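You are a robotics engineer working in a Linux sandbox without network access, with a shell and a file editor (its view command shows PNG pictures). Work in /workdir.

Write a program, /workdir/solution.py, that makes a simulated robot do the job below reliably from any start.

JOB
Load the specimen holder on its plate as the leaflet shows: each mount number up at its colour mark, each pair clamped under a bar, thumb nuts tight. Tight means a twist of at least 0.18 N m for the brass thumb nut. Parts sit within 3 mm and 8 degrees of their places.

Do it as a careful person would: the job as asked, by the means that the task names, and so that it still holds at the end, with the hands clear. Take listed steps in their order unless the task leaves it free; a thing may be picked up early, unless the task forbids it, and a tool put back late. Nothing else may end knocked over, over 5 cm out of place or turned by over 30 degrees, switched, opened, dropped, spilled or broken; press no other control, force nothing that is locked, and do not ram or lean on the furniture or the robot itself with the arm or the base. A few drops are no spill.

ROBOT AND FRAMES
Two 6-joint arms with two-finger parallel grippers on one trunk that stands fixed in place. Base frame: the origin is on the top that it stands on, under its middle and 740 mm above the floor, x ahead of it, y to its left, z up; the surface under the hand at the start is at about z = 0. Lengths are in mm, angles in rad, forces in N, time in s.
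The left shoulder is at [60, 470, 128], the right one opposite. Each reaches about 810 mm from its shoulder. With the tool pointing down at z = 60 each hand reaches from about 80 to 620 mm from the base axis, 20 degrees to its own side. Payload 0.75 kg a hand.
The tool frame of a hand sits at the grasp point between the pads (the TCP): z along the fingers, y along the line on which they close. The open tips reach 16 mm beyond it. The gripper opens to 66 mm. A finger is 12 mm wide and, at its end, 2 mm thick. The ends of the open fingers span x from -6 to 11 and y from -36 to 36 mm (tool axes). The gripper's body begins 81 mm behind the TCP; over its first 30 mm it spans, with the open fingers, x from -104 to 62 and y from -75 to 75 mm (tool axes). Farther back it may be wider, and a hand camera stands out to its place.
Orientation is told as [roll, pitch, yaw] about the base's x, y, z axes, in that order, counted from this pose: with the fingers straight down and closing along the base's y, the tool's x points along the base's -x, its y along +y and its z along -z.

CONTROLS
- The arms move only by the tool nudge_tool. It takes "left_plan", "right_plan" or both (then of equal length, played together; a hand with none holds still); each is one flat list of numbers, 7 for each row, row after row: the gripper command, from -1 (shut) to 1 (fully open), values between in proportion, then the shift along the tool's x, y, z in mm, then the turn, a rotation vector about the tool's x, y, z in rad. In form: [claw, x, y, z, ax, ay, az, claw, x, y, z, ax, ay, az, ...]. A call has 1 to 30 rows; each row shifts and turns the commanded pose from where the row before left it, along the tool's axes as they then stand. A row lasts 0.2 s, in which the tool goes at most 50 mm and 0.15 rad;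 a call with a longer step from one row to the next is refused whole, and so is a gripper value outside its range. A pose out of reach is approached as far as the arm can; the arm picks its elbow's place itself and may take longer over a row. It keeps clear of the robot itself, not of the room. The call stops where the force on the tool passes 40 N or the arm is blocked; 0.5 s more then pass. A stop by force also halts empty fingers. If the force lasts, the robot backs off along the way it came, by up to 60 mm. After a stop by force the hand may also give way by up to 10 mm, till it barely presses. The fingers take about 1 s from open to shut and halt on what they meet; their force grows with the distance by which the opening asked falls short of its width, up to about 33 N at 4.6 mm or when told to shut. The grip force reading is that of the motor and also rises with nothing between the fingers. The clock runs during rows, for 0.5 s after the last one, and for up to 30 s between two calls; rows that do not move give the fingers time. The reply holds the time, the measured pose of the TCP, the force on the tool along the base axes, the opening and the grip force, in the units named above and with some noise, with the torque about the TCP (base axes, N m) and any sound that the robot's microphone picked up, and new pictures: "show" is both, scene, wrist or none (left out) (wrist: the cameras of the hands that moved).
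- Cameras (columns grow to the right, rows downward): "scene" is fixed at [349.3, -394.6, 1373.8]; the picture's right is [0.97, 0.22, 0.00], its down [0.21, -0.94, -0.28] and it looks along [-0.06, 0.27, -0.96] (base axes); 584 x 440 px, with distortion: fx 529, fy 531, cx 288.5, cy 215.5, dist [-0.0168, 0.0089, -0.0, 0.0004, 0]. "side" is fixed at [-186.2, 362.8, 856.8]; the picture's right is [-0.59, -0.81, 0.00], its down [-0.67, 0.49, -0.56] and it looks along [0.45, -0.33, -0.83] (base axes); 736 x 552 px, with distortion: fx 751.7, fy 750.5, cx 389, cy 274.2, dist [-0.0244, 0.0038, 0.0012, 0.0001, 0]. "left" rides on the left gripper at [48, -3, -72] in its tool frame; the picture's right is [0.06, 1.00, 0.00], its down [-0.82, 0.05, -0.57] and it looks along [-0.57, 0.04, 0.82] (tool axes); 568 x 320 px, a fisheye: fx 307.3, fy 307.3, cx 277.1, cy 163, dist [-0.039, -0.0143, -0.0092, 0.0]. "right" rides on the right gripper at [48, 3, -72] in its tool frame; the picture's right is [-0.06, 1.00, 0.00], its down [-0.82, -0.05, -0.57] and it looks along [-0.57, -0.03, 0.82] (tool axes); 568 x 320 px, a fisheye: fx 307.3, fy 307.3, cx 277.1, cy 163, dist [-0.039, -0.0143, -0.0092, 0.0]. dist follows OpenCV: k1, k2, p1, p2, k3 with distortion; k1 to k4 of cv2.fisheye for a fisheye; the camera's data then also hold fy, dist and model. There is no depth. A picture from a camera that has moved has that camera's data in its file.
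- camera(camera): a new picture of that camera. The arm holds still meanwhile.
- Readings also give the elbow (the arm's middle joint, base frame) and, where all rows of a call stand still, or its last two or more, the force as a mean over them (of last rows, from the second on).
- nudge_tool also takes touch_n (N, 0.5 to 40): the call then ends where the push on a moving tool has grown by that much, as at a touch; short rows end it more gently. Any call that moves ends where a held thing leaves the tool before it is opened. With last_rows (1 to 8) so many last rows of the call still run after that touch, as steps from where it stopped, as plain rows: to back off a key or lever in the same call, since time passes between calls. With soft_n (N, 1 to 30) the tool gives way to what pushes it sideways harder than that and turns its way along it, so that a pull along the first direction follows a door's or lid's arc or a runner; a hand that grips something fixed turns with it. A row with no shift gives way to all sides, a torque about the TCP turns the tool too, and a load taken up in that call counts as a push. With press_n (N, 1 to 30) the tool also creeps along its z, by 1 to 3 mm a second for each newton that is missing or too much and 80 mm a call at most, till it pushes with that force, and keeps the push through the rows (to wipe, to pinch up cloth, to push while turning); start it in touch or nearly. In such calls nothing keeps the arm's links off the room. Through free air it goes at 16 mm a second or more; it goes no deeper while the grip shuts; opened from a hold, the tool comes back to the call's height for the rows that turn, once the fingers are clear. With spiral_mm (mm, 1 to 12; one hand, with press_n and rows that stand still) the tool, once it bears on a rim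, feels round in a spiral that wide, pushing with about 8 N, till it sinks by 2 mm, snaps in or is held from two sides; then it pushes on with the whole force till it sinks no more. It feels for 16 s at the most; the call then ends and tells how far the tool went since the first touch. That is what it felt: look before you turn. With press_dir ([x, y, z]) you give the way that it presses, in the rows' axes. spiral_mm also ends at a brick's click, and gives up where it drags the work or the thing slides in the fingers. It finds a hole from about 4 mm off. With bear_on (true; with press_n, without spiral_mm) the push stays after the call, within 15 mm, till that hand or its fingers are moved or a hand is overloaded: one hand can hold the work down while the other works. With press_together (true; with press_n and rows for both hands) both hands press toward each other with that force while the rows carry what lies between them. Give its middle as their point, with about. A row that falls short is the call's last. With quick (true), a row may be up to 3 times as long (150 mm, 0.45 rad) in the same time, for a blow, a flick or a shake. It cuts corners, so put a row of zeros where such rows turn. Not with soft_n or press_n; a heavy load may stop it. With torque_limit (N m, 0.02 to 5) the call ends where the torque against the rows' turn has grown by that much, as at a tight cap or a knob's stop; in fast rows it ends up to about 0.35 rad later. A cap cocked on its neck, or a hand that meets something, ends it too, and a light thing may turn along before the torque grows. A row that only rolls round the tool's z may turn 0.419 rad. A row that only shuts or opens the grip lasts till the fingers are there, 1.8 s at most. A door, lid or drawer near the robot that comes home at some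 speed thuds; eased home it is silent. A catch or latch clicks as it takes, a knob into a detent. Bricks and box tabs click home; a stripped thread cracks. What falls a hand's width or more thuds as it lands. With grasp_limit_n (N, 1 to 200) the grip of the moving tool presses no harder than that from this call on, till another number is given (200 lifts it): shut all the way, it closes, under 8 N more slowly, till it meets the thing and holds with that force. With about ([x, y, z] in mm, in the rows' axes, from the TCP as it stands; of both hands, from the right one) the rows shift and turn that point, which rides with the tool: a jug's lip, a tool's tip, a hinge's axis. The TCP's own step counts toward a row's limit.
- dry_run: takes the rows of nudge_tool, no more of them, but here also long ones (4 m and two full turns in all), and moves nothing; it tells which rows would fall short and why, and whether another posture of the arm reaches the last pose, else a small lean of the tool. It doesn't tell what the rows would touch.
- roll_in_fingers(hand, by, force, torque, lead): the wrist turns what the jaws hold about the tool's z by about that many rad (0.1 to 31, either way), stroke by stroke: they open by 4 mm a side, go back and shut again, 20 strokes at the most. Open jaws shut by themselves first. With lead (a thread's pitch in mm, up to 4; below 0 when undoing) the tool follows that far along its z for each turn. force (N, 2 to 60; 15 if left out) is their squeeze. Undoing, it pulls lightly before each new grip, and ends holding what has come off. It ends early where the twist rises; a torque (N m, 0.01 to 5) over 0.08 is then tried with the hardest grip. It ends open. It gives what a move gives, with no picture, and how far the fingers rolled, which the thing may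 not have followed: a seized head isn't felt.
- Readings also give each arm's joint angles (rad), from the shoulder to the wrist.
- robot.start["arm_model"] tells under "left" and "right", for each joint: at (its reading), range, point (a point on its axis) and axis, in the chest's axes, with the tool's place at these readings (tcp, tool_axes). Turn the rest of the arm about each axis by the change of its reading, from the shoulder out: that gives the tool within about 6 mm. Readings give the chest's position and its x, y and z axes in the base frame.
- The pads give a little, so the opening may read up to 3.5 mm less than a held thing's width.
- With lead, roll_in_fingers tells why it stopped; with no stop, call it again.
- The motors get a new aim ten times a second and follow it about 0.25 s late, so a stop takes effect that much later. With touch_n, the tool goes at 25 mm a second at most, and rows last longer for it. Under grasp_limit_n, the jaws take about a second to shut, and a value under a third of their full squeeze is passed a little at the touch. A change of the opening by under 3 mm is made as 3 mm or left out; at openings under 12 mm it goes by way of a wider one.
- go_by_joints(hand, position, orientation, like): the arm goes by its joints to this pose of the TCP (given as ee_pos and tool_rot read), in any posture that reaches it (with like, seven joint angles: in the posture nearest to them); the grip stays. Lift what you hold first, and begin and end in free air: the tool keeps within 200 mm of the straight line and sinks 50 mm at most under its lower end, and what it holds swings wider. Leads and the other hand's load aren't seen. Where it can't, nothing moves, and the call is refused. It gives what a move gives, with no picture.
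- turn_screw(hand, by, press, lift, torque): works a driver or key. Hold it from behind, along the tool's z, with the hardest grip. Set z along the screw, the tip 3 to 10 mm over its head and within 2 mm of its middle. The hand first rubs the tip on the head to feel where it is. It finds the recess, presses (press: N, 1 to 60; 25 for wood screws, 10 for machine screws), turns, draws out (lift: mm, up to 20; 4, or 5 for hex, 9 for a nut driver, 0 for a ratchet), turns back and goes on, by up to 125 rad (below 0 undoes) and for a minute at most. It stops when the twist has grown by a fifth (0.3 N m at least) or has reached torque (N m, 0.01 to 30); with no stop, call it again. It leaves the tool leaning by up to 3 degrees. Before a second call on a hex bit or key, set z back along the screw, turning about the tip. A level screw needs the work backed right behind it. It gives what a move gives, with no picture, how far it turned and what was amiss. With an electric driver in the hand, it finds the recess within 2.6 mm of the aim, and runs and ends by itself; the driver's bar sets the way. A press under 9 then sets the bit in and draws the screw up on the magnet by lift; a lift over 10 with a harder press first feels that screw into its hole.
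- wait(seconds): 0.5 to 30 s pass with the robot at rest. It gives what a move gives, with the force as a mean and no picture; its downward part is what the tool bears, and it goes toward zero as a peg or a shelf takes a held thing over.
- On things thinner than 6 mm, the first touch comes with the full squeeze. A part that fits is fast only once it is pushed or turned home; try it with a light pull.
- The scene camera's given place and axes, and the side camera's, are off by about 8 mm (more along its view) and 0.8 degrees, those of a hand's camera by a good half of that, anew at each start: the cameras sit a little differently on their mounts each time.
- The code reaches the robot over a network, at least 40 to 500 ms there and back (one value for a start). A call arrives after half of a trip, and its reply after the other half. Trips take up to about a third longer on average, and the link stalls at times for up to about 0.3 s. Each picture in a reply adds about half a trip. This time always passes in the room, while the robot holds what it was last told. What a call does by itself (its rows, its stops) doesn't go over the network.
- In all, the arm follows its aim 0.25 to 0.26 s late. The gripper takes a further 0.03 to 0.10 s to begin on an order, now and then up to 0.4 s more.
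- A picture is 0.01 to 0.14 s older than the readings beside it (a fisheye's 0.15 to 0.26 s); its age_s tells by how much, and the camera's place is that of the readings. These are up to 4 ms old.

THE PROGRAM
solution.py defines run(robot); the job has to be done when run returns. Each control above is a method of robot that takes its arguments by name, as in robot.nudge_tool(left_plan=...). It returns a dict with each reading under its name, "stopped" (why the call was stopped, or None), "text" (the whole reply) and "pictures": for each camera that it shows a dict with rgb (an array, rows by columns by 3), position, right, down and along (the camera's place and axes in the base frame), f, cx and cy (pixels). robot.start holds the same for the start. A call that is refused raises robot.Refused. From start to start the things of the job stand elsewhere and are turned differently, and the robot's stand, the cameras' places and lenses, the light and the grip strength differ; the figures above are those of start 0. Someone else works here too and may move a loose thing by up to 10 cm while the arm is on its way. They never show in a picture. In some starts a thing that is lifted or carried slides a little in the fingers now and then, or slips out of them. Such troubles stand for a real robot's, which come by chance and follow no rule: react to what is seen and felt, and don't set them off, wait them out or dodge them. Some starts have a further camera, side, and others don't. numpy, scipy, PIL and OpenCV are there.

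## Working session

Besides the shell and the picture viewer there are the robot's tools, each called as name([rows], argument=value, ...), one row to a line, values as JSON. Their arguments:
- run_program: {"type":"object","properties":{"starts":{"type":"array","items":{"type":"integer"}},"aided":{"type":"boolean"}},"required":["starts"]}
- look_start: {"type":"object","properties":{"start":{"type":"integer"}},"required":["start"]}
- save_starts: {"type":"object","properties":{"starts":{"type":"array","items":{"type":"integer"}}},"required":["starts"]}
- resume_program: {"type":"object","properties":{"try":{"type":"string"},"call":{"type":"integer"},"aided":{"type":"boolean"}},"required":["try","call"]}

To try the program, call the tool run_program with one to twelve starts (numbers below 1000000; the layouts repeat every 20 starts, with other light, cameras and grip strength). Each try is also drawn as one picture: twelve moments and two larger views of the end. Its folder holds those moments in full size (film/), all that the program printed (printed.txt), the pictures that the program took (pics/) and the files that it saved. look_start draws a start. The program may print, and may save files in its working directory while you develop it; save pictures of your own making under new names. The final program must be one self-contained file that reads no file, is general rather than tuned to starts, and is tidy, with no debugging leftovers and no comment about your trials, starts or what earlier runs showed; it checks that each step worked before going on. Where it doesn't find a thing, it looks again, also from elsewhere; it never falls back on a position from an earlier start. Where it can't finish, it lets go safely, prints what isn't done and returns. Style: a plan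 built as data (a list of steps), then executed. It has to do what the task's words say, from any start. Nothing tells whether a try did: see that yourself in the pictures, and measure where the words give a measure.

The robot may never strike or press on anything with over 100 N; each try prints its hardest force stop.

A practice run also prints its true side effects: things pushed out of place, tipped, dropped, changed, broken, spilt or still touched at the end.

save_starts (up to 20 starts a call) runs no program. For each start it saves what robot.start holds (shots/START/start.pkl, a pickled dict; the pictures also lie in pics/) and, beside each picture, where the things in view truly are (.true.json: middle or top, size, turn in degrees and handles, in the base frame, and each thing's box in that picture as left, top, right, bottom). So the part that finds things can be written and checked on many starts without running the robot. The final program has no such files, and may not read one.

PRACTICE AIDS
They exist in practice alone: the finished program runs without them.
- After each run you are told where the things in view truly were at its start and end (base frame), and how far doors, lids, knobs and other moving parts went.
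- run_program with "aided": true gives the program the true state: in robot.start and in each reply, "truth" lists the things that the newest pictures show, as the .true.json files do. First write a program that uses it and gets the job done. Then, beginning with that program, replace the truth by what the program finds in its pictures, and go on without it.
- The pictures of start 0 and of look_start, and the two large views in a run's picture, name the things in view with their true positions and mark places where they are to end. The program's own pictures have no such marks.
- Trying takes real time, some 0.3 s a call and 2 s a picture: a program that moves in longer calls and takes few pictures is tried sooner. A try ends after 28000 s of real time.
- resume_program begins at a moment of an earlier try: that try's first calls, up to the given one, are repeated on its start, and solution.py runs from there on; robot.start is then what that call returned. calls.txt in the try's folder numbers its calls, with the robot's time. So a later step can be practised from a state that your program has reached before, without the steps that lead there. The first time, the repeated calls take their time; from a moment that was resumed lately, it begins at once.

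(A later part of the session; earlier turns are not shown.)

```bash
cd /workdir && cat src/c_arm.py
```

```text
# ---------------------------------------------------------------- arms

class Trouble(Exception):
    """Something did not go as meant."""


OPEN, TIP = 66.0, 15.0
PLAY = np.array([2, 12, 6, 2, 3.5, 2.5]) * 1e-3  # how far friction lets each joint rest from its aim
GRAIN = np.repeat([0.1, 0.01 * DEG], 3)  # the smallest steps that a row holds


def on_finger(side, opening, points):
    """Tool coordinates of points whose y counts outward from a finger's pad."""
    return (np.array(points, float) + Y * opening / 2) * (1, side, 1)


def finger_edges(opening):
    ends = [(8.35, 2, 15), (13.6, 14.2, -12), (8.35, 0.1, 15), (-1.7, 0, 15), (-1.7, 0, 15), (-15.9, 3.95, -25)]
    pairs = np.vstack([on_finger(side, opening, ends) for side in (-1, 1)]).reshape(-1, 2, 3)
    return np.vstack([line(a, b, 1.5) for a, b in pairs])


def finger_outline(side, opening):
    """What a finger and its knuckle hide from the hand's camera."""
    return on_finger(side, opening, [(8.35, 0, 15), (8.35, 2, 15), (14.5, 16.2, -16.5), (25, 9, -41), (25, 90, -41),
                                     (-30, 90, -75), (-34, 6, -75), (-1.7, 0, 15)])


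def hand_points(opening):
    """Points on the outside of the fingers, the knuckles, the camera and the gripper's body."""
    finger = [(x, y, TIP + 1 - s) for s in (0, 4, 8, 12, 17, 23, 30, 40)
              for x in np.linspace(-3 - 0.36 * s, 9 + 0.2 * s, 3) for y in (0, 2.5 + 0.45 * s)]
    knuckle = list(itertools.product((-20, 2, 25), (10, 26, 42), (-32, -55)))
    camera = list(itertools.product((30, 70), (-22, 22), (-60,)))
    body = list(itertools.product(np.linspace(-104, 62, 7), np.linspace(-75, 75, 5), (-81, -130)))
    return np.vstack([on_finger(side, opening, finger + knuckle) for side in (-1, 1)] + [camera, body])


def given_pose(picture):
    return from_axes(picture['position'], [picture['right'], picture['down'], picture['along']])


def lever(point, pivot):
    """How a pose at point changes when it is shifted and turned about the pivot."""
    J = np.eye(6)
    J[:3, 3:] = np.cross(np.eye(3), point - pivot).T
    return J


class Linkage:
    """An arm's six joints in the base frame."""

    def __init__(self, start, side):
        model = start['arm_model'][side]
        live = [i for i, axis in enumerate(model['axis']) if np.any(axis)]
        chest = np.array(start[side + '_ee_pos']) - model['tcp']
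        self.at, self.range = np.array(model['at'])[live], np.array(model['range'])[live]
        self.points, self.axes = np.array(model['point'])[live] + chest, unit(np.array(model['axis'])[live])
        self.tool = from_axes(chest + model['tcp'], model['tool_axes'])
        self.length = np.linalg.norm(np.diff(self.points[[1, 2, 4]], axis=0), axis=1).sum()

    def forward(self, q):
        """The tool's pose, its Jacobian and the joints' places."""
        T, points, axes = np.eye(4), [], []
        for point, axis, turn in zip(self.points, self.axes, q - self.at):
            points.append(apply(T, point))
            axes.append(T[:3, :3] @ axis)
            R = rot(axis * turn)
            T = T @ pose(point - R @ point, R)
        T, points = T @ self.tool, np.array(points)
        return T, np.c_[np.cross(axes, T[:3, 3] - points), axes].T, points

    def inverse(self, T, q):
        """The joint angles for a tool pose, found from q on, or None."""
        weight = np.array([1, 1, 1, 200, 200, 200])
        for _ in range(30):
            here, J, _ = self.forward(q)
            miss, J = gap(T, here) * weight, J * weight[:, None]
            if np.abs(miss).max() < 0.01:
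                return q
            step = np.linalg.solve(J.T @ J + np.eye(6), J.T @ miss)
            q = q + step * min(1, 0.5 / (np.abs(step).max() + 1e-9))
        return None


class Arm:
    """An arm that is moved by true poses in the work's frame and learns its own errors from its camera."""

    def __init__(self, robot, side):
        self.robot, self.side, self.links = robot, side, Linkage(robot.start, side)
        self.q = self.links.at.copy()
        self.aim = self.q.copy()
        self.opening, self.grip, self.reply = robot.start[side + '_finger_gap'], OPEN, robot.start
        self.offsets, self.base = np.zeros(6), np.eye(4)
        self.mount = self.given_mount = inv(self.links.tool) @ given_pose(robot.start['pictures'][side])
        self.rough_base, self.sightings, self.finger_sightings = self.base, [], []

    # -- where things are

    def tool_at(self, q):
        return self.base @ self.links.forward(q + self.offsets)[0]

    @property
    def tool(self):
        return self.tool_at(self.q)

    @property
    def shoulder(self):
        return apply(self.base, self.links.points[1])

    def bearing(self, p):
        """The yaw of the way from the shoulder to p."""
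        return np.arctan2(*(p - self.shoulder)[1::-1])

    def joints_for(self, T, stretch=0.98):
        """Joint readings that put the tool at T with room to spare, or None."""
        goal, links = inv(self.base) @ T, self.links
        wrist = apply(goal @ inv(links.tool), links.points[4])
        if np.linalg.norm(wrist - links.points[1]) > stretch * links.length:
            return None
        q = links.inverse(goal, links.at)
        if q is None:
            return None
        q = wrap(q - self.offsets)
        return q if np.all((q > links.range[:, 0] + 0.06) & (q < links.range[:, 1] - 0.06)) else None

    # -- calibration

    def picture(self):
        """A new view from the hand's camera, placed by the joints' readings."""
        picture = self.robot.camera(camera=self.side)['pictures'][self.side]
        self.q = self.links.inverse(given_pose(picture) @ inv(self.given_mount), self.q)
        view = View(picture, self.tool @ self.mount)
        for side in (-1, 1):
            view.cover(apply(self.tool, finger_outline(side, self.opening)))
        return view

    def sight_fingers(self):
        """Finds how the camera sits on the hand from the edges of the empty fingers."""
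        view = View(self.robot.camera(camera=self.side)['pictures'][self.side], self.mount)
        E = finger_edges(self.opening)
        if not self.finger_sightings:
            tried = []
            for z in range(-24, 25, 4):
                view.T = shifted(self.given_mount, Z * z)
                score, shift = view.slide(E, 45)
                tips = Z * TIP
                moved_tips = view.eye + view.ray(view.pixels(tips) + shift) * np.linalg.norm(tips - view.eye)
                tried.append((score, shifted(view.T, tips - moved_tips)))
            view.T = max(tried, key=lambda t: t[0])[1]
        match = fit(view, E, view, self.given_mount, spread(6, 0.5), (8, 6, 4, 3, 2, 2))
        if match.share > 0.5:
            self.finger_sightings.append((view.T, softened(match.information, 0.25, 0.3)))
            self.calibrate()
        return match.share > 0.5

    def learn(self, view, match):
        self.sightings.append((self.q, view.T, softened(match.information, 0.4, 0.1)))
        self.calibrate()
        view.T = self.tool @ self.mount

    def calibrate(self):
        """Fits the joints' offsets, the base's place and the camera's mount to all that the camera has seen."""
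        blocks = np.split(np.eye(18), 3)
        for _ in range(3):
            terms = [(blocks[0], -self.offsets, np.diag(1 / np.square(np.array([2, 1.5, 1.5, 3, 3, 3]) * DEG))),
                     (blocks[1], gap(self.rough_base, self.base), spread(np.array([20, 20, 5]), np.array([0.5, 0.5, 2]))),
                     (blocks[2], gap(self.given_mount, self.mount), spread(6, 0.5))]
            terms += [(blocks[2], gap(T, self.mount), L) for T, L in self.finger_sightings]
            for q, T, L in self.sightings:
                tool, J, _ = self.links.forward(q + self.offsets)
                tool = self.base @ tool
                camera = tool @ self.mount
                J = np.c_[lever(camera[:3, 3], tool[:3, 3]) @ np.kron(np.eye(2), self.base[:3, :3]) @ J,
                          lever(camera[:3, 3], self.base[:3, 3]), np.kron(np.eye(2), tool[:3, :3])]
                terms.append((J, gap(T, camera), L))
            x, weights = np.zeros(18), np.ones(len(terms))
            for _ in range(3):
                x = np.linalg.solve(sum(w * J.T @ L @ J for w, (J, r, L) in zip(weights, terms)),
                                    sum(w * J.T @ L @ r for w, (J, r, L) in zip(weights, terms)))
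                weights[3:] = [1 / (1 + (r - J @ x) @ L @ (r - J @ x) / 30) for J, r, L in terms[3:]]
            self.offsets = self.offsets + x[:6]
            self.base, self.mount = nudged(self.base, x[6:12]), nudged(self.mount, x[12:])

    # -- moving

    def read(self, reply):
        self.reply, self.opening = reply, reply[self.side + '_finger_gap']
        roll, pitch, yaw = reply[self.side + '_tool_rot']
        T = pose(reply[self.side + '_ee_pos'], rot(Z * yaw) @ rot(Y * pitch) @ rot(X * roll) @ DOWN)
        angles = np.delete(reply[self.side + '_joint angles'], 2)
        q = self.links.inverse(T, angles)
        self.q = angles if q is None else q

    def send(self, steps, **options):
        """Plays steps (shift and turn in the tool's axes) and tells if they all ran."""
        for i in range(0, len(steps), 30):
            plan = [float(v) for step in steps[i:i + 30] for v in (2 * self.grip / OPEN - 1, *step)]
            reply = self.robot.nudge_tool(**{self.side + '_plan': plan}, **options)
            self.read(reply)
            if reply['stopped'] or 'out of reach' in reply['text']:
                self.aim = self.q.copy()
                return False
        return True

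    def path(self, goals, pace):
        """Joint readings, one set a row, along straight lines through the goals."""
        q, joints = self.q, []
        for goal in goals:
            start, end = self.tool_at(q), self.joints_for(goal, 0.993)
            if end is None:
                raise Trouble(f'the {self.side} arm does not reach')
            way = gap(goal, start)
            turn = max(np.linalg.norm(way[3:]), abs(end[5] - q[5]) - abs(end[0] - q[0]))
            n = int(1.5 * max(np.linalg.norm(way[:3]) / pace, turn / 0.11)) + 1
            for t in np.arange(1, n + 1) / n:
                t = t * t * (3 - 2 * t)
                between = q + t * (end - q) + self.offsets
                T = inv(self.base) @ pose(start[:3, 3] + t * way[:3], self.tool_at(between - self.offsets)[:3, :3])
                straight = self.links.inverse(T, between)
                joints.append((between if straight is None else straight) - self.offsets)
            q = end
        return joints

    def drive(self, joints, trust=0.5):
        """Sends the joints through these readings, a row each, and leads every joint that moves by its play.

        In free air, where the joints come to rest shows where they are aimed; trust weighs that.
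        """
        here, sides, aimed, steps = self.q, np.zeros(6), self.links.forward(self.aim)[0], []
        for q in joints:
            moves = np.abs(q - here) > 5e-4
            here, sides = np.where(moves, q, here), np.where(moves, np.sign(q - here), sides)
            self.aim = here + sides * PLAY
            goal = self.links.forward(self.aim)[0]
            way = gap(goal, aimed)
            for left in range(int(max(np.linalg.norm(way[:3]) / 49, np.linalg.norm(way[3:]) / 0.148)) + 1, 0, -1):
                step = gap(inv(aimed) @ goal, np.eye(4)) / left
                steps.append(np.round(step / GRAIN) * GRAIN)
                aimed = aimed @ nudged(np.eye(4), steps[-1])
        if not self.send(steps + [np.zeros(6)]):
            raise Trouble(f'the {self.side} arm was stopped')
        self.aim = self.aim + trust * np.abs(sides) * (self.q - here)

    def move(self, *goals, pace=35.0, trust=None):
        joints = self.path(goals, pace)
        far = np.linalg.norm(goals[-1][:3, 3] - self.tool[:3, 3])
        self.drive(joints, min(0.5 + far / 200, 1) if trust is None else trust)

    def settle(self, goal, within=1.2):
        """Corrects the tool's pose a few times, till it is that near the goal, and tells if it is."""
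        for attempt in range(5):
            miss = gap(goal, self.tool)
            if np.linalg.norm(miss[:3]) < within and np.linalg.norm(miss[3:]) < 1.2 * DEG:
                return True
            if attempt < 4:
                self.move(goal)
        return False

    def lower(self, point, target):
        """Brings a point that rides with the tool onto a target a little below it.

        The wrist lines it up and the shoulder alone lowers it, since each joint that moves adds scatter.
        """
        shoulder, wrist = 1, [3, 4]
        for attempt in range(10):
            tool, J, _ = self.links.forward(self.q + self.offsets)
            p = apply(tool, point)
            J = (lever(p, tool[:3, 3]) @ J)[:3, [shoulder] + wrist]
            turns = np.linalg.solve(J, apply(inv(self.base), target) - p)
            off = np.linalg.norm(J[:, 1:] * turns[1:], axis=0) > 0.3 + 0.03 * attempt
            if not off.any():
                break
            self.drive([self.q + (turns[1:] * off) @ np.eye(6)[wrist]], 0.6)
        self.drive([self.q + t * turns[0] * np.eye(6)[shoulder] for t in (0.25, 0.5, 0.75, 1)], 0)

        self.grip = opening
        self.send([np.zeros(6)] * 2)


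def softened(information, shift, turn):
    """The information that is left when a pose is also uncertain by that much (mm, degrees)."""
    floor = spread(shift, turn)
    return floor - floor @ np.linalg.solve(information + floor, floor)
```

```bash
cd /workdir && cat src/d_parts.py src/e_station.py exp_cal.py rec.py
```

```text
# ---------------------------------------------------------------- finding the parts

# Tests on a colour's logarithms against the board's wood: red over green, blue over green, and brightness.
TINTS = {
    'red': lambda r, b, l: (r > 0.5) & (b > -0.7),
    'green': lambda r, b, l: (r < -0.35) & (b < np.minimum(0.4, -0.3 - r)),
    'black': lambda r, b, l: (abs(r + 0.25) < 0.2) & (b > 0.2) & (b < 0.9) & (l < 0.1) | (l < -2.1) & (abs(r) < 0.45),
    'brass': lambda r, b, l: (b < -0.7) & (r > -0.2) & (r < 0.75) & (l > -2.6) | (l > 0.5) & (b < 0.45),
    'steel': lambda r, b, l: (abs(r + 0.3) < 0.25) & (b > 0.25) & (b < 0.9) & (l > -1.2),
}
SORTS = [('disc', 'steel'), ('mount', 'red'), ('mount', 'green'), ('mount', 'black'), ('bar', 'black'), ('nut', 'brass')]
WOOD = np.array([(x, y, BOARD_TOP) for x in range(-112, 116, 8) for y in range(-392, 393, 8)])


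def in_sight(view, P, things, margin):
    shown = view.shows(P)
    for thing in things:
        shown[shown] = ~thing.hides(P[shown], view.eye, margin)
    return shown


def wood_colour(view, things):
    """The logarithm of the board's colour in this view, or None if it shows too little of it."""
    P = WOOD[np.abs(WOOD[:, :2]).max(1) > PLATE_HALF + 12]
    P = P[in_sight(view, P, [BOARD], -0.3) & in_sight(view, P, things, 3) & (np.linalg.norm(P - view.eye, axis=1) < 350)]
    return np.median(np.log(view.sample(view.pixels(P[None]))[0] + 0.003), axis=0) if len(P) > 30 else None


def tinted(view, P, colour):
    """Which of the points (an array of rows of them) show that colour."""
    red, green, blue = np.moveaxis(np.log(view.sample(view.pixels(P)) + 0.003) - view.wood, -1, 0)
    return TINTS[colour](red - green, blue - green, (red + green + blue) / 3)


def has_colour(view, thing, others):
    """Whether a thing shows its colour inside its edges and, if it is the disc, its marks where they belong."""
    if thing.kind == 'disc':
        patch = np.array(list(itertools.product((-3, 0, 3), (-7, 0, 7), (DISC_TOP,))))
        shares = []
        for colour, angle in MARKS.items():
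            P = apply(thing.T @ flat(polar(60, angle), angle), patch)
            P = P[in_sight(view, P, others, 1) & in_sight(view, P, [thing], -0.3)]
            if len(P) > 3 and colour != 'black':
                shares.append(tinted(view, P[None], colour).mean())
        return not shares or np.mean(shares) > 0.5
    P = thing.p + 0.78 * (edges_in(view, [thing], others)[:, :3] - thing.p)
    return len(P) > 0 and tinted(view, P[None], thing.colour).mean() > 0.45


def sizes(kind):
    """The radius of the ball round a part's origin that holds it."""
    return {'disc': 72.0, 'mount': 19.0, 'bar': 34.0, 'nut': 15.0}[kind]


def align(view, thing, others, trust, span):
    """Moves a thing to where the view shows it, within span pixels, and tells how well it fits there."""
    E = edges_in(view, [thing], others)
    if len(E) < 15:
        return Match()
    if span:
        thing.T = shifted(thing.T, view.onto(view.pixels(thing.p) + view.slide(E, span)[1], thing.p[2]) - thing.p)
    expected = thing.T
    fit(view, edges_in(view, [thing], others), thing, expected, trust, (5, 4, 3))
    return fit(view, edges_in(view, [thing], others), thing, expected, trust, (3, 2, 2))


def drop(thing, supports):
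    """How far a thing can sink straight down before it meets one of the supports (negative: must rise)."""
    P = apply(thing.T, thing.shape.edges[:, :3])
    if thing.kind == 'disc':
        P = apply(thing.T, ring(DISC_RADIUS, 0)[:, :3])
    steps = np.arange(-40, 80, 1.0)
    P = (P[None] - steps[:, None, None] * Z).reshape(-1, 3)
    touches = np.min([s.distance(P) for s in supports], axis=0).reshape(len(steps), -1).min(1) <= 0.01
    return steps[touches.argmax()]


def postures(kind):
    """The ways in which a part may lie, roughly; the usual ones first."""
    turned = lambda yaws, tilts, axis: [rot(Z * a * DEG) @ rot(axis * t * DEG) for t in tilts for a in yaws]
    if kind == 'disc':
        return turned(range(0, 360, 6), (0,), X), []
    if kind == 'bar':
        return turned(range(0, 180, 10), (0,), X), turned(range(0, 180, 10), (90,), X) + turned(range(0, 360, 15), (25,), Y)
    tilts = (30, 60, 90) if kind == 'mount' else (30, 60, 90, 120, 150)
    return [np.eye(3)], turned(range(0, 360, 30), tilts, Y) + [rot(Y * np.pi)] * (kind == 'nut')


def recognise(view, kind, colour, pixel, supports, others):
    """The part of that sort which the view shows near the pixel, or None."""
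    best, best_score = None, 0
    for turns in postures(kind):
        tried = []
        for R in turns:
            thing = Thing(kind, SHAPES[kind], pose(view.onto(pixel, 25), R), colour)
            if not tried or kind != 'disc':
                height = thing.p[2] - drop(thing, supports)
            thing.T = pose(view.onto(pixel, height), R)
            span = int(4 + 0.55 * sizes(kind) * view.f[0] / np.linalg.norm(thing.p - view.eye))
            E = edges_in(view, [thing])
            if len(E) > 25:
                score, shift = view.slide(E, min(span, 44))
                thing.T = pose(view.onto(pixel + shift, height), R)
                tried.append((score / len(E) ** 0.5, thing))
        for _, thing in sorted(tried, key=lambda t: -t[0])[:6]:
            match = align(view, thing, others, spread(8, 15), 0)
            score = match.share - 0.002 * (tilt_of(thing.T) > 10 * DEG) * 25
            if score > best_score and match.hits > 25 and has_colour(view, thing, others):
                best, best_score = thing, score
        if best_score > 0.8:
            break
    return (best, best_score) if best_score > 0.6 else (None, best_score)


def blobs(view, colour, size, hiding):
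    """Pixels at the middles of patches of that colour and about that size (mm) over the board and round it."""
    x, y = np.meshgrid(np.arange(-230, 190, 2.0), np.arange(-250, 251, 2.0) + np.clip(view.eye[1], -270, 270))
    P = np.dstack([x, y, np.full_like(x, 26)])
    near = np.hypot(x - view.eye[0], y - view.eye[1]) < 1.2 * (view.eye[2] - 26)
    near[near] = in_sight(view, P[near], hiding, 2)
    density = cv2.GaussianBlur((tinted(view, P, colour) & near).astype(np.float32), (0, 0), size / 7)
    peaks = (density > 0.4) & (density >= cv2.dilate(density, np.ones((int(size / 2) | 1,) * 2)))
    return view.pixels(P[peaks][np.argsort(-density[peaks])][:8])


# ---------------------------------------------------------------- the station

BENCH = Thing('bench', Shape([box(2000, 2000, -100, 0)]), np.eye(4))
LEAFLET = Thing('leaflet', Shape([box(40, 215, 0, 330, (40, 0))]), pose((127, 0, 0), rot(Y * 36 * DEG)))
SIDES = {'left': 1, 'right': -1}

# Looks from which an arm learns its errors: x, y toward its own side, height, yaw toward its own side, lean (degrees).
LESSONS = [(-30, 60, 190, 0, 0), (-30, 60, 160, -85, 0), (-50, 80, 120, 60, 15), (0, 350, 170, 90, 0),
           (-90, 350, 130, 135, 10), (60, 350, 110, 45, -18), (-60, 60, 90, -40, -18)]


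def gaze(p, height, yaw, lean=0.0, angle=24 * DEG):
    """The tool pose from which the hand's camera sees p, `height` beyond the grasp point, between the fingers."""
    T = hand_pose(p, yaw, lean)
    return T @ pose(((72 + height) * np.tan(angle) - 48, 0, -height))


def find_board(picture):
    """Where the robot's base stands in the work's frame, by a fixed camera's picture, or None."""
    given = given_pose(picture)
    view = View(picture, shifted(given, -320 * X))
    wide = itertools.product((-60, 60), range(-240, 241, 120), range(-12, 13, 3))
    search_camera(view, [BOARD], [lambda T, s=s: flat((s[0], s[1], 0), s[2] * DEG) @ T for s in wide], 44)
    close = itertools.product((-30, 0, 30), (-1.5, 0, 1.5))
    search_camera(view, [BOARD], [lambda T, s=s: flat(Z * s[0], s[1] * DEG) @ T for s in close], 10)
    match = locate_camera(view, [BOARD], [], spread(60, 3))
    if match.hits < 200:
        return None
    board = given @ inv(view.T)
    return inv(flat(board[:3, 3] * (1, 1, 0), yaw_of(board)))


def search_hand_camera(view, things, wide):
    """Finds a hand camera's pose from far off."""
    rolled = lambda shift, roll: lambda T: shifted(T, shift) @ flat((0, 0, 0), roll * DEG)
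    places = (-25, 0, 25) if wide else (0,)
    search_camera(view, things, [rolled((x, y, z), roll) for x in places for y in places
                                 for z in (-16, 0, 16) for roll in range(-8, 9, 2)], 44)
    search_camera(view, things, [rolled((x, y, z), roll) for x in (-8, 0, 8) for y in (-8, 0, 8)
                                 for z in (-7, 0, 7) for roll in (-1.2, 0, 1.2)], 20)
    return locate_camera(view, things, [], spread(15, 5), (8, 6, 5, 4, 4))
import sys; sys.path.insert(0,'/workdir')
from sol import *
from rec import Recorder
np.set_printoptions(precision=2,suppress=True,linewidth=200)
def run(robot):
    R=robot if type(robot).__name__=='Replay' else Recorder(robot)
    try: go(R)
    finally: R.save()
F=open('out.txt','w')
def out(*a): print(*a,file=F,flush=True)
def go(R):
    arms={h:Arm(R,h) for h in SIDES}
    base=find_board(R.start['pictures']['scene'])
    for a in arms.values(): a.base=a.rough_base=base
    def park(a):
        p=a.tool[:3,3]; a.move(pose((p[0],p[1],max(p[2],200)),a.tool[:3,:3]),a.base@hand_pose((80,270*SIDES[a.side],220)))
    rng=np.random.default_rng(1)
    park(arms['left'])
    for h in('right','left'):
        a=arms[h]; s=SIDES[h]
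        if h=='left': a.base=a.rough_base=arms['right'].base
        extra=[(0,200,170,0,0),(0,330,170,0,0),(60,200,150,90,0),(-60,250,150,-90,0)]+[(rng.uniform(-90,90),rng.choice([rng.uniform(30,90),rng.uniform(300,390)]),rng.uniform(75,110),rng.uniform(-130,100),rng.uniform(-10,10)) for _ in range(12 if h=='right' else 20)]
        for i,(x,y,hh,yaw,lean) in enumerate(LESSONS+extra):
            G=gaze(np.array([x,y*s,20.]),hh,yaw*s*DEG,lean*DEG)
            if a.joints_for(G) is None or LEAFLET.distance(apply(G,hand_points(66))).min()<15: print(h,i,'skip'); continue
            a.move(G); e=gap(G,a.tool)
            if i<2: a.sight_fingers()
            v=a.picture(); T0=v.T
            m=search_hand_camera(v,[BOARD],i<1) if i<7 else locate_camera(v,[BOARD],[],spread(2,.5))
            d=gap(v.T,T0); Tv=v.T
            if m.share>.5: a.learn(v,m)
            out(h,i,R.n,'hits',m.hits,m.tried,'pred',d[:3],d[3:]/DEG,'post',gap(Tv,v.T)[:3],'servo',e[:3])
            if i>=11 and h=='right' and type(R).__name__!='Replay':
                G=shifted(G,-Z*15); n=R.n; a.move(G); o=gap(G,a.tool)[:3].round(1); a.settle(G,1.5); n1=R.n; e1=gap(G,a.tool)[:3].round(1)
                t=G[:3,3]-Z*7; a.lower(np.zeros(3),t); e2=(t-a.tool[:3,3]).round(1); n2=R.n
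                G=shifted(G,-Z*17); a.move(G,pace=5); out('     servo',o,'settle',n1-n,e1,'lower',n2-n1,e2,'descent',gap(G,a.tool).round(3)*[1,1,1,57,57,57])
                a.move(shifted(G,Z*32))
        out(h,'offsets',a.offsets/DEG,'base',a.base[:3,3],rotvec(a.base[:3,:3])/DEG,'mount',gap(a.mount,a.given_mount))
        park(a)
    R.camera(camera='scene')
"""Development: records or replays a robot."""
import pickle, time, os, numpy as np, cv2
class Recorder:
    def __init__(s,robot):
        s._r=robot; s.start=robot.start; s.Refused=robot.Refused; s.log=[('start',{},robot.start)]; s.truth=robot.start.get('truth'); s.n=0
    def __getattr__(s,name):
        f=getattr(s._r,name)
        def call(**k):
            try: r=f(**k)
            except s.Refused as e:
                print('REFUSED',name,e); s.log.append((name,k,{'refused':str(e)})); raise
            s.n+=1
            c=dict(r); c['pictures']={a:{x:y for x,y in p.items() if x!='rgb'} for a,p in r.get('pictures',{}).items()}; c['n']=s.n
            s.log.append((name,k,c))
            if r.get('truth'): s.truth=r['truth']
            if r.get('stopped') or 'out of reach' in r.get('text',''): print(f'  [{s.n}] {name} stopped:',r.get('stopped'),[x for x in r if 'reach' in x])
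            return r
        return call
    def save(s): pickle.dump(s.log,open('log.pkl','wb'))
class Refused(Exception): pass
class End(BaseException): pass
import glob, functools
@functools.cache
def files(run):
    log=pickle.load(open(run+'/log.pkl','rb'))
    F=sorted((f for f in glob.glob(run+'/pics/*.png') if '/000_' not in f),key=lambda f:int(os.path.basename(f).split('_')[0]))
    return dict(zip([r['n'] for n,k,r in log[1:] if r.get('pictures')],F))
def fill(run,r):
    for a,p in r.get('pictures',{}).items():
        if 'rgb' not in p: p['rgb']=cv2.imread(files(run)[r['n']])[...,::-1].copy()
    return r
class Replay:
    Refused=Refused
    def __init__(s,run):
        s.run=run; s.log=pickle.load(open(run+'/log.pkl','rb')); s.start=s.log[0][2]; s.i=0; s.n=0; s.truth=s.start.get('truth')
    def __getattr__(s,name):
        def call(**k):
            # pictures are matched in order; moves take the recorded readings up to the next picture
            if s.i+1>=len(s.log): raise End()
            n,kk,r=s.log[s.i+1]
            if name=='camera':
                while n!='camera':
                    s.i+=1
                    if s.i+1>=len(s.log): raise End()
                    n,kk,r=s.log[s.i+1]
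                if kk!=k: print('replay diverges',s.i,kk,k); raise End()
            elif n=='camera':
                j=s.i
                while s.log[j][0]=='camera': j-=1
                return s.log[j][2]
            s.i+=1; s.n=r.get('n',s.n)
            if 'refused' in r: raise Refused(r['refused'])
            if r.get('truth'): s.truth=r['truth']
            return fill(s.run,{**r,'pictures':{a:dict(p) for a,p in r.get('pictures',{}).items()}})
        return call
    def save(s): pass
```

View /workdir/start0/pics/000_side.png

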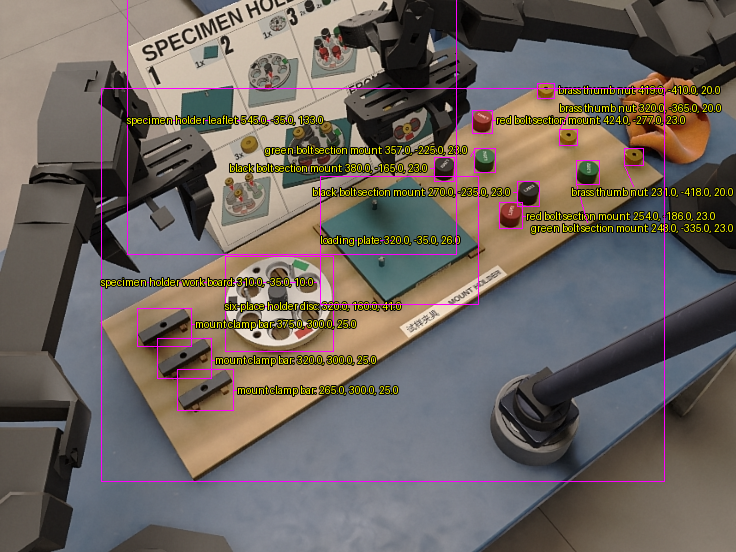

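```bash
cd /workdir && cat u9.py u12.py u1.py mont.py && cat shots/0/pics/*scene*.true.json | head -c 5000; ls shots/0 shots/0/pics
```

```text
from u1 import *
A=pickle.load(open('A.pkl','rb'))
def truth_things(T):
    dy=[t for t in T if 'plate' in t['name']][0]['centre'][1] if any('plate' in t['name'] for t in T) else None
    return T
VS=[]
def tt(T,y0):
    out=[]
    for t in T:
        k=[k for k in('mount clamp bar','section mount','nut','disc') if k in t['name']]
        if not k: continue
        k={'mount clamp bar':'bar','section mount':'mount'}.get(k[0],k[0]); p=np.array(t['centre'],float)-(320,y0,0)
        if k=='disc': p[2]=t['foot_top_z'][0]
        if k=='nut': p[2]=np.mean(t['foot_top_z'])
        th=Thing(k,SHAPES[k],flat(p,(t['yaw']+(90 if k=='disc' else 0))*DEG),t['name'].split()[0] if k=='mount' else ''); th.tilt=t['tilt']; out.append(th)
    return out
if __name__=='__main__':
  for (s,h),(a,V) in A.items():
    for v in V: v.things=tt(v.truth,65 if s==16 else -35); v.s=s; VS.append(v)
  class R: pass
  for i in range(20):
    s=pickle.load(open(f'shots/{i}/start.pkl','rb')); r=R(); r.start=s; r.camera=lambda camera:s; y0={1:65,16:65,13:15}.get(i,-35)
    for h in SIDES:
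        a=Arm(r,h); a.base=a.rough_base=inv(flat((320,y0,0))); a.sight_fingers(); v=a.picture(); m=search_hand_camera(v,[BOARD],False); v.__dict__.pop('edge_maps')
        if m.share>.75 and m.hits>100:
            v.things=tt(json.load(open(f'shots/{i}/pics/000_{h}.true.json'))['things'],y0); v.s=i; v.n=0; VS.append(v)
        else: print(i,h,m.hits,m.tried,end='; ')
  pickle.dump(VS,open('VS.pkl','wb')); print(len(VS))
from u9 import *
import sys
VS=pickle.load(open('VS.pkl','rb')); bad=[]; st={}; t0=time.time()
def crop(v,p,txt,th=None,r=32):
    d=np.linalg.norm(p-v.eye); u=v.pixels(p); s=100/(r*307/d)
    im=cv2.warpAffine(v.rgb[...,::-1],np.array([[s,0,100-s*u[0]],[0,s,100-s*u[1]]]),(200,200),flags=cv2.INTER_CUBIC); cv2.putText(im,txt,(2,12),0,.4,(0,255,255))
    if th is not None:
        for w in (v.pixels(edges_in(v,[th])[:,:3])-u)*s+100: cv2.circle(im,(int(w[0]),int(w[1])),1,(255,255,0),-1)
    return im
if __name__=='__main__':
  for v in VS[:156:int(sys.argv[1])]:
    v.wood=wood_colour(v,v.things)
    if v.wood is None: continue
    found=[]
    for kind,col in SORTS:
        hid=[LEAFLET]+found
        for u in blobs(v,col,{'disc':100,'bar':22}.get(kind,26),hid):
            if any(f.hides(v.onto(u,0)[None],v.eye,0)[0] for f in found): continue
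            th,sc=recognise(v,kind,col,u,[BENCH,BOARD],found)
            if th is None: continue
            found.append(th); th.sc=sc
    for th in found:
        c=[t for t in v.things if t.kind==th.kind and t.colour in('',th.colour) and np.linalg.norm(t.p-th.p)<15]
        if not c: bad.append(crop(v,th.p,f'FP {th.kind} {th.colour} {th.sc:.2f} {v.s}/{v.n}',th)); continue
        t=c[0]; t.got=1; e=np.r_[th.p-t.p,tilt_of(th.T)/DEG-t.tilt,th.sc]; st.setdefault(th.kind+('T' if t.tilt else ''),[]).append(e)
        if np.linalg.norm(e[:3])>7 or abs(e[3])>12: bad.append(crop(v,th.p,f'{e[:4].round()} {th.sc:.2f}',th,sizes(th.kind)*1.7))
    for t in v.things:
        E=t.edges_from(v.eye)
        if not hasattr(t,'got') and v.shows(E[:,:3]).mean()>.85 and np.hypot(*(t.p-v.eye)[:2])<1.1*(v.eye[2]-26): bad.append(crop(v,t.p,f'MISS {t.kind} {v.s}/{v.n}',None,sizes(t.kind)*1.7))
    v.__dict__.pop('edge_maps',None)
  for k,e in st.items(): print(k,len(e),np.median(e,0),np.std(e,0))
  print(len(bad),time.time()-t0)
  if bad: montage(bad[:40],8,'v/m.png')
from sol import *
import pickle, time, json, glob
from mont import montage
np.set_printoptions(precision=2,suppress=True,linewidth=200)
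def draw(v,E,s=1,im=None,col=(0,255,255)):
    if im is None: im=cv2.resize(v.rgb[...,::-1],None,fx=s,fy=s,interpolation=cv2.INTER_CUBIC)
    for u in v.pixels(E[:,:3]): cv2.circle(im,(int((u[0]+.5)*s*4-2),int((u[1]+.5)*s*4-2)),3,col,-1,cv2.LINE_AA,2)
    return im
def given(p): return from_axes(p['position'],[p['right'],p['down'],p['along']])
if __name__=='__main__':
  ims=[]
  for i in range(20):
    s=pickle.load(open(f'shots/{i}/start.pkl','rb'))
    for cam in('scene','side'):
        p=s['pictures'][cam]; t=time.time()
        G=given(p); v=View(p,shifted(G,[-320,0,0]))
        search_camera(v,[BOARD],[lambda T,x=x,y=y,a=a:flat((x,y,0),a*DEG)@T for x in(-60,60) for y in range(-240,241,120) for a in range(-12,13,3)],44)
        search_camera(v,[BOARD],[lambda T,z=z,a=a:flat((0,0,z),a*DEG)@T for z in(-30,0,30) for a in (-1.5,0,1.5)],10)
        m=locate_camera(v,[BOARD],[],spread(60,3))
        B=G@inv(v.T)
        print(i,cam,m.hits,m.tried,B[:3,3],rotvec(B[:3,:3])/DEG,round(time.time()-t,2))
        if cam=='scene' and i<6: ims.append(draw(v,edges_in(v,[BOARD])))
  montage(ims,3,'v/m.png')
import sys, cv2, numpy as np
def montage(imgs, cols, out, scale=1.0):
    imgs=[cv2.resize(i,None,fx=scale,fy=scale,interpolation=cv2.INTER_CUBIC if scale>1 else cv2.INTER_AREA) if scale!=1 else i for i in imgs]
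    h=max(i.shape[0] for i in imgs); w=max(i.shape[1] for i in imgs)
    rows=(len(imgs)+cols-1)//cols
    M=np.zeros((rows*h,cols*w,3),np.uint8)
    for k,i in enumerate(imgs):
        M[(k//cols)*h:(k//cols)*h+i.shape[0],(k%cols)*w:(k%cols)*w+i.shape[1]]=i
    cv2.imwrite(out,M)
if __name__=='__main__':
    out=sys.argv[1]; cols=int(sys.argv[2]); sc=float(sys.argv[3])
    ims=[]
    for f in sys.argv[4:]:
        i=cv2.imread(f); cv2.putText(i,'/'.join(f.split('/')[-3:]),(3,12),0,0.4,(0,255,255),1); ims.append(i)
    montage(ims,cols,out,sc)
{"time_s": 0.0, "things": [{"name": "six-place holder disc", "centre": [320.0, 160.0, 41.0], "size": [138.0, 138.0, 42.0], "yaw": -90.0, "tilt": 0, "foot_top_z": [20.0, 62.0], "box": [294, 136, 344, 181]}, {"name": "red bolt section mount", "centre": [254.0, -186.0, 23.0], "size": [30.0, 30.0, 22.0], "yaw": -54.0, "tilt": 0, "foot_top_z": [12.0, 34.0], "box": [261, 271, 273, 284]}, {"name": "red bolt section mount", "centre": [424.0, -277.0, 23.0], "size": [30.0, 30.0, 22.0], "yaw": 18.0, "tilt": 0, "foot_top_z": [12.0, 34.0], "box": [318, 321, 331, 333]}, {"name": "mount clamp bar", "centre": [265.0, 300.0, 25.0], "size": [66.0, 16.0, 10.0], "yaw": -90.0, "tilt": 0, "foot_top_z": [20.0, 30.0], "box": [304, 100, 315, 123]}, {"name": "green bolt section mount", "centre": [357.0, -225.0, 23.0], "size": [30.0, 30.0, 22.0], "yaw": -34.0, "tilt": 0, "foot_top_z": [12.0, 34.0], "box": [297, 294, 309, 308]}, {"name": "green bolt section mount", "centre": [248.0, -335.0, 23.0], "size": [30.0, 30.0, 22.0], "yaw": -45.0, "tilt": 0, "foot_top_z": [12.0, 34.0], "box": [244, 328, 257, 341]}, {"name": "mount clamp bar", "centre": [320.0, 300.0, 25.0], "size": [66.0, 16.0, 10.0], "yaw": -90.0, "tilt": 0, "foot_top_z": [20.0, 30.0], "box": [324, 103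, 334, 126]}, {"name": "black bolt section mount", "centre": [380.0, -165.0, 23.0], "size": [30.0, 30.0, 22.0], "yaw": 109.0, "tilt": 0, "foot_top_z": [12.0, 34.0], "box": [311, 273, 322, 286]}, {"name": "black bolt section mount", "centre": [270.0, -235.0, 23.0], "size": [30.0, 30.0, 22.0], "yaw": -90.0, "tilt": 0, "foot_top_z": [12.0, 34.0], "box": [262, 290, 275, 303]}, {"name": "mount clamp bar", "centre": [375.0, 300.0, 25.0], "size": [66.0, 16.0, 10.0], "yaw": -90.0, "tilt": 0, "foot_top_z": [20.0, 30.0], "box": [343, 107, 353, 130]}, {"name": "brass thumb nut", "centre": [231.0, -418.0, 20.0], "size": [26.0, 26.0, 15.0], "yaw": -14.0, "tilt": 0, "foot_top_z": [12.0, 27.0], "box": [231, 361, 242, 372]}, {"name": "brass thumb nut", "centre": [320.0, -365.0, 20.0], "size": [26.0, 26.0, 15.0], "yaw": -90.0, "tilt": 0, "foot_top_z": [12.0, 27.0], "box": [271, 348, 282, 358]}, {"name": "brass thumb nut", "centre": [419.0, -410.0, 20.0], "size": [26.0, 26.0, 15.0], "yaw": -91.0, "tilt": 0, "foot_top_z": [12.0, 27.0], "box": [307, 375, 317, 386]}, {"name": "loading plate", "centre": [320.0, -35.0, 26.0], "size": [160.0, 160.0, 28.0], "yaw": -90.0, "tilt": 0, "foot_top_z": [12.0, 40.0], "box": [268, 196, 339, 263]}, {"name": "specimen holder work board", "centre": [310.0, -35.0, 10.0], "size": [800.0, 260.0, 20.0], "yaw": -90.0, "tilt": 0, "foot_top_z": [0.0, 20.0], "box": [216, 87, 374, 393]}, {"name": "specimen holder leaflet", "centre": [545.0, -35.0, 133.0], "size": [420.0, 193.0, 265.0], "yaw": -90.0, "tilt": 0, "foot_top_z": [0.0, 265.0], "box": [336, 139, 446, 334]}]}shots/0:
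pics
start.pkl

shots/0/pics:
000_left.json
000_left.png
000_left.true.json
000_right.json
000_right.png
000_right.true.json
000_scene.json
000_scene.png
000_scene.true.json
000_side.json
000_side.png
000_side.true.json
```

```bash
cd /workdir && grep -v servo.*settle runs/007_start15/out.txt | cut -c1-150 | head -12; grep -v servo.*settle runs/007_start15/out.txt | grep left | cut -c1-150 | head -9; grep offsets runs/007_start*/out.txt | cut -c1-220; cat u7.py; cat build.sh
```

```text
right 0 4 hits 271 279 pred [-6.45  6.45  1.37] [ 1.    0.64 -0.25] post [-0.  0.  0.] servo [ 0.7  -0.05  1.  ]
right 1 7 hits 260 267 pred [ 2.22 -2.69  1.04] [-0.13  1.17  0.12] post [ 1.46 -0.27  0.27] servo [-1.21  1.54 -0.82]
right 2 10 hits 116 129 pred [-0.57  2.39  1.4 ] [-0.13  0.32 -0.35] post [0.23 1.78 0.86] servo [ 0.23 -0.28  1.79]
right 3 12 hits 55 57 pred [ 2.32 -0.94 -0.76] [ 0.27  0.39 -0.06] post [ 2.08 -1.27 -0.16] servo [ 1.23 -0.36 -1.45]
right 4 14 hits 72 72 pred [ 4.98  5.54 13.07] [-0.16 -0.09  0.09] post [ 4.69  5.58 13.13] servo [-0.57 -0.18 -0.97]
right 5 16 hits 14 64 pred [  7.36  -6.85 -10.71] [ 3.8   2.61 12.76] post [0. 0. 0.] servo [-0.39 -0.3   4.13]
right 6 18 hits 229 229 pred [ 0.87 -0.23 -0.35] [ 0.03  0.17 -0.04] post [ 0.3  -0.16 -0.24] servo [-0.99  2.36  1.47]
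right 7 20 hits 151 155 pred [-1.03 -0.65 -1.18] [-0.02 -0.2   0.06] post [-0.63 -0.55 -0.74] servo [ 1.3  -0.11 -1.16]
right 8 22 hits 121 123 pred [-0.11  0.56 -0.33] [-0.1  -0.05  0.07] post [ 0.14  0.22 -0.08] servo [ 0.81 -0.33 -0.85]
right 9 24 hits 91 94 pred [0.99 0.15 0.36] [0.09 0.14 0.05] post [0.72 0.21 0.2 ] servo [-0.68  0.48  5.06]
right 10 27 hits 281 289 pred [ 0.33 -0.89  0.27] [-0.03  0.2  -0.01] post [ 0.28 -0.7   0.26] servo [-0.92  0.06 -2.18]
right 11 29 hits 73 75 pred [ 0.02 -0.19 -0.48] [ 0.02  0.07 -0.  ] post [ 0.03 -0.17 -0.37] servo [-0.57 -0.42  3.24]
left 0 145 hits 277 297 pred [-5.57  4.42  3.82] [-1.93  1.73 -1.19] post [0.02 0.02 0.01] servo [-0.26  0.11  9.72]
left 1 148 hits 264 274 pred [2.81 1.02 1.38] [-0.12  0.8   0.14] post [1.21 0.18 0.31] servo [-1.68  1.83 -0.8 ]
left 2 151 hits 136 143 pred [-2.16  1.07 -0.32] [-0.47 -0.12 -0.27] post [-0.97  0.91 -0.21] servo [ 0.37 -0.66  1.55]
left 3 153 hits 63 63 pred [-0.82 -0.35 -0.1 ] [-0.03  0.31  0.07] post [ 0.83 -0.55  0.01] servo [ 2.26 -0.45 -2.  ]
left 5 155 hits 74 74 pred [-6.36  3.32  1.79] [-1.04 -1.   -1.  ] post [-6.91  3.45  1.67] servo [-1.55  0.32  1.81]
left 6 157 hits 233 249 pred [ 0.6   0.05 -0.6 ] [-0.    0.01  0.02] post [ 0.22 -0.   -0.42] servo [-0.49 -1.34  1.56]
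left 7 159 hits 171 171 pred [-0.4   1.03 -1.03] [-0.06 -0.14 -0.12] post [-0.2   0.85 -0.71] servo [ 1.   -0.52 -0.58]
left 8 161 hits 142 144 pred [ 0.26 -0.08 -0.76] [ 0.07 -0.08  0.03] post [ 0.19  0.05 -0.42] servo [-0.08 -0.46 -1.81]
left 9 163 hits 97 97 pred [1.16 0.11 0.03] [-0.04  0.15  0.13] post [ 1.02  0.11 -0.07] servo [-1.41 -0.03  6.37]
runs/007_start15/out.txt:right offsets [-0.38 -0.61  0.5   1.04 -0.24 -0.72] base [-319.58   34.45    1.26] [ 0.03  0.28 -0.02] mount [-0.48  0.81 -7.15 -0.01 -0.   -0.01]
runs/007_start15/out.txt:left offsets [-0.36 -0.3  -0.57  2.67 -0.06 -1.82] base [-320.31   37.38   -1.21] [-0.07  0.26  0.43] mount [ 1.79 -1.48  3.8  -0.    0.   -0.  ]
runs/007_start16/out.txt:right offsets [ 0.55 -0.32 -0.02 -1.58  0.02  1.82] base [-320.57  -64.31   -1.66] [-0.14  0.2  -0.01] mount [ 3.66  0.94  1.17 -0.01 -0.01 -0.  ]
runs/007_start16/out.txt:left offsets [ 0.01 -0.71 -0.33 -0.76  2.1  -1.07] base [-318.27  -64.54   -3.2 ] [ 0.14  0.5  -0.25] mount [-2.41  2.69  2.95  0.   -0.    0.  ]
runs/007_start3/out.txt:right offsets [ 0.35 -0.2  -0.23 -0.68 -1.23  0.45] base [-324.29   36.22   -2.67] [-0.09  0.03 -0.25] mount [ 4.49 -2.92  4.24 -0.   -0.01 -0.  ]
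runs/007_start3/out.txt:left offsets [ 0.15 -0.14 -0.07 -2.09  0.82  2.19] base [-322.52   35.01   -3.02] [ 0.18 -0.05 -0.55] mount [  4.97   0.63 -15.72  -0.     0.     0.  ]
from u1 import *
from rec import fill
def views(run,h):
    log=pickle.load(open(run+'/log.pkl','rb'))
    class R: start=log[0][2]
    a=Arm(R,h); a.base=a.rough_base=inv(flat((320,[t for t in R.start['truth'] if 'plate' in t['name']][0]['centre'][1],0))); V=[]; i=0
    for (n,k,r),nx in zip(log[1:],log[2:]+[('',{},{})]):
        if h+'_ee_pos' in r: a.read(r)
        if k.get('camera')==h:
            fill(run,r); R.camera=lambda camera:r
            if nx[1].get('camera')==h: a.sight_fingers(); continue
            v=a.picture(); v.q=a.q; v.n=r['n']; v.truth=r.get('truth')
            m=search_hand_camera(v,[BOARD],False) if i<3 else locate_camera(v,[BOARD],[],spread(2,.5)); i+=1
            v.Tfit=v.T; v.m=m
            if m.share>.6: a.learn(v,m)
            V.append(v)
    for v in V: v.T=a.tool_at(v.q)@a.mount; v.__dict__.pop('edge_maps',None)
    a.robot=None; a.reply=None
    return a,V
if __name__=='__main__':
    A={}
    for s in(3,15,16):
        for h in SIDES: A[s,h]=views(f'runs/007_start{s}',h)
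    pickle.dump(A,open('A.pkl','wb'))
    a,V=A[3,'left']; ims=[]
    for v in V:
        if v.n in(196,206):
            im=draw(v,edges_in(v,[BOARD]),3); ims.append(im[:620])
    montage(ims,1,'v/m.png')
#!/bin/bash
cd /workdir; cat src/[a-z]_*.py > sol.py
```

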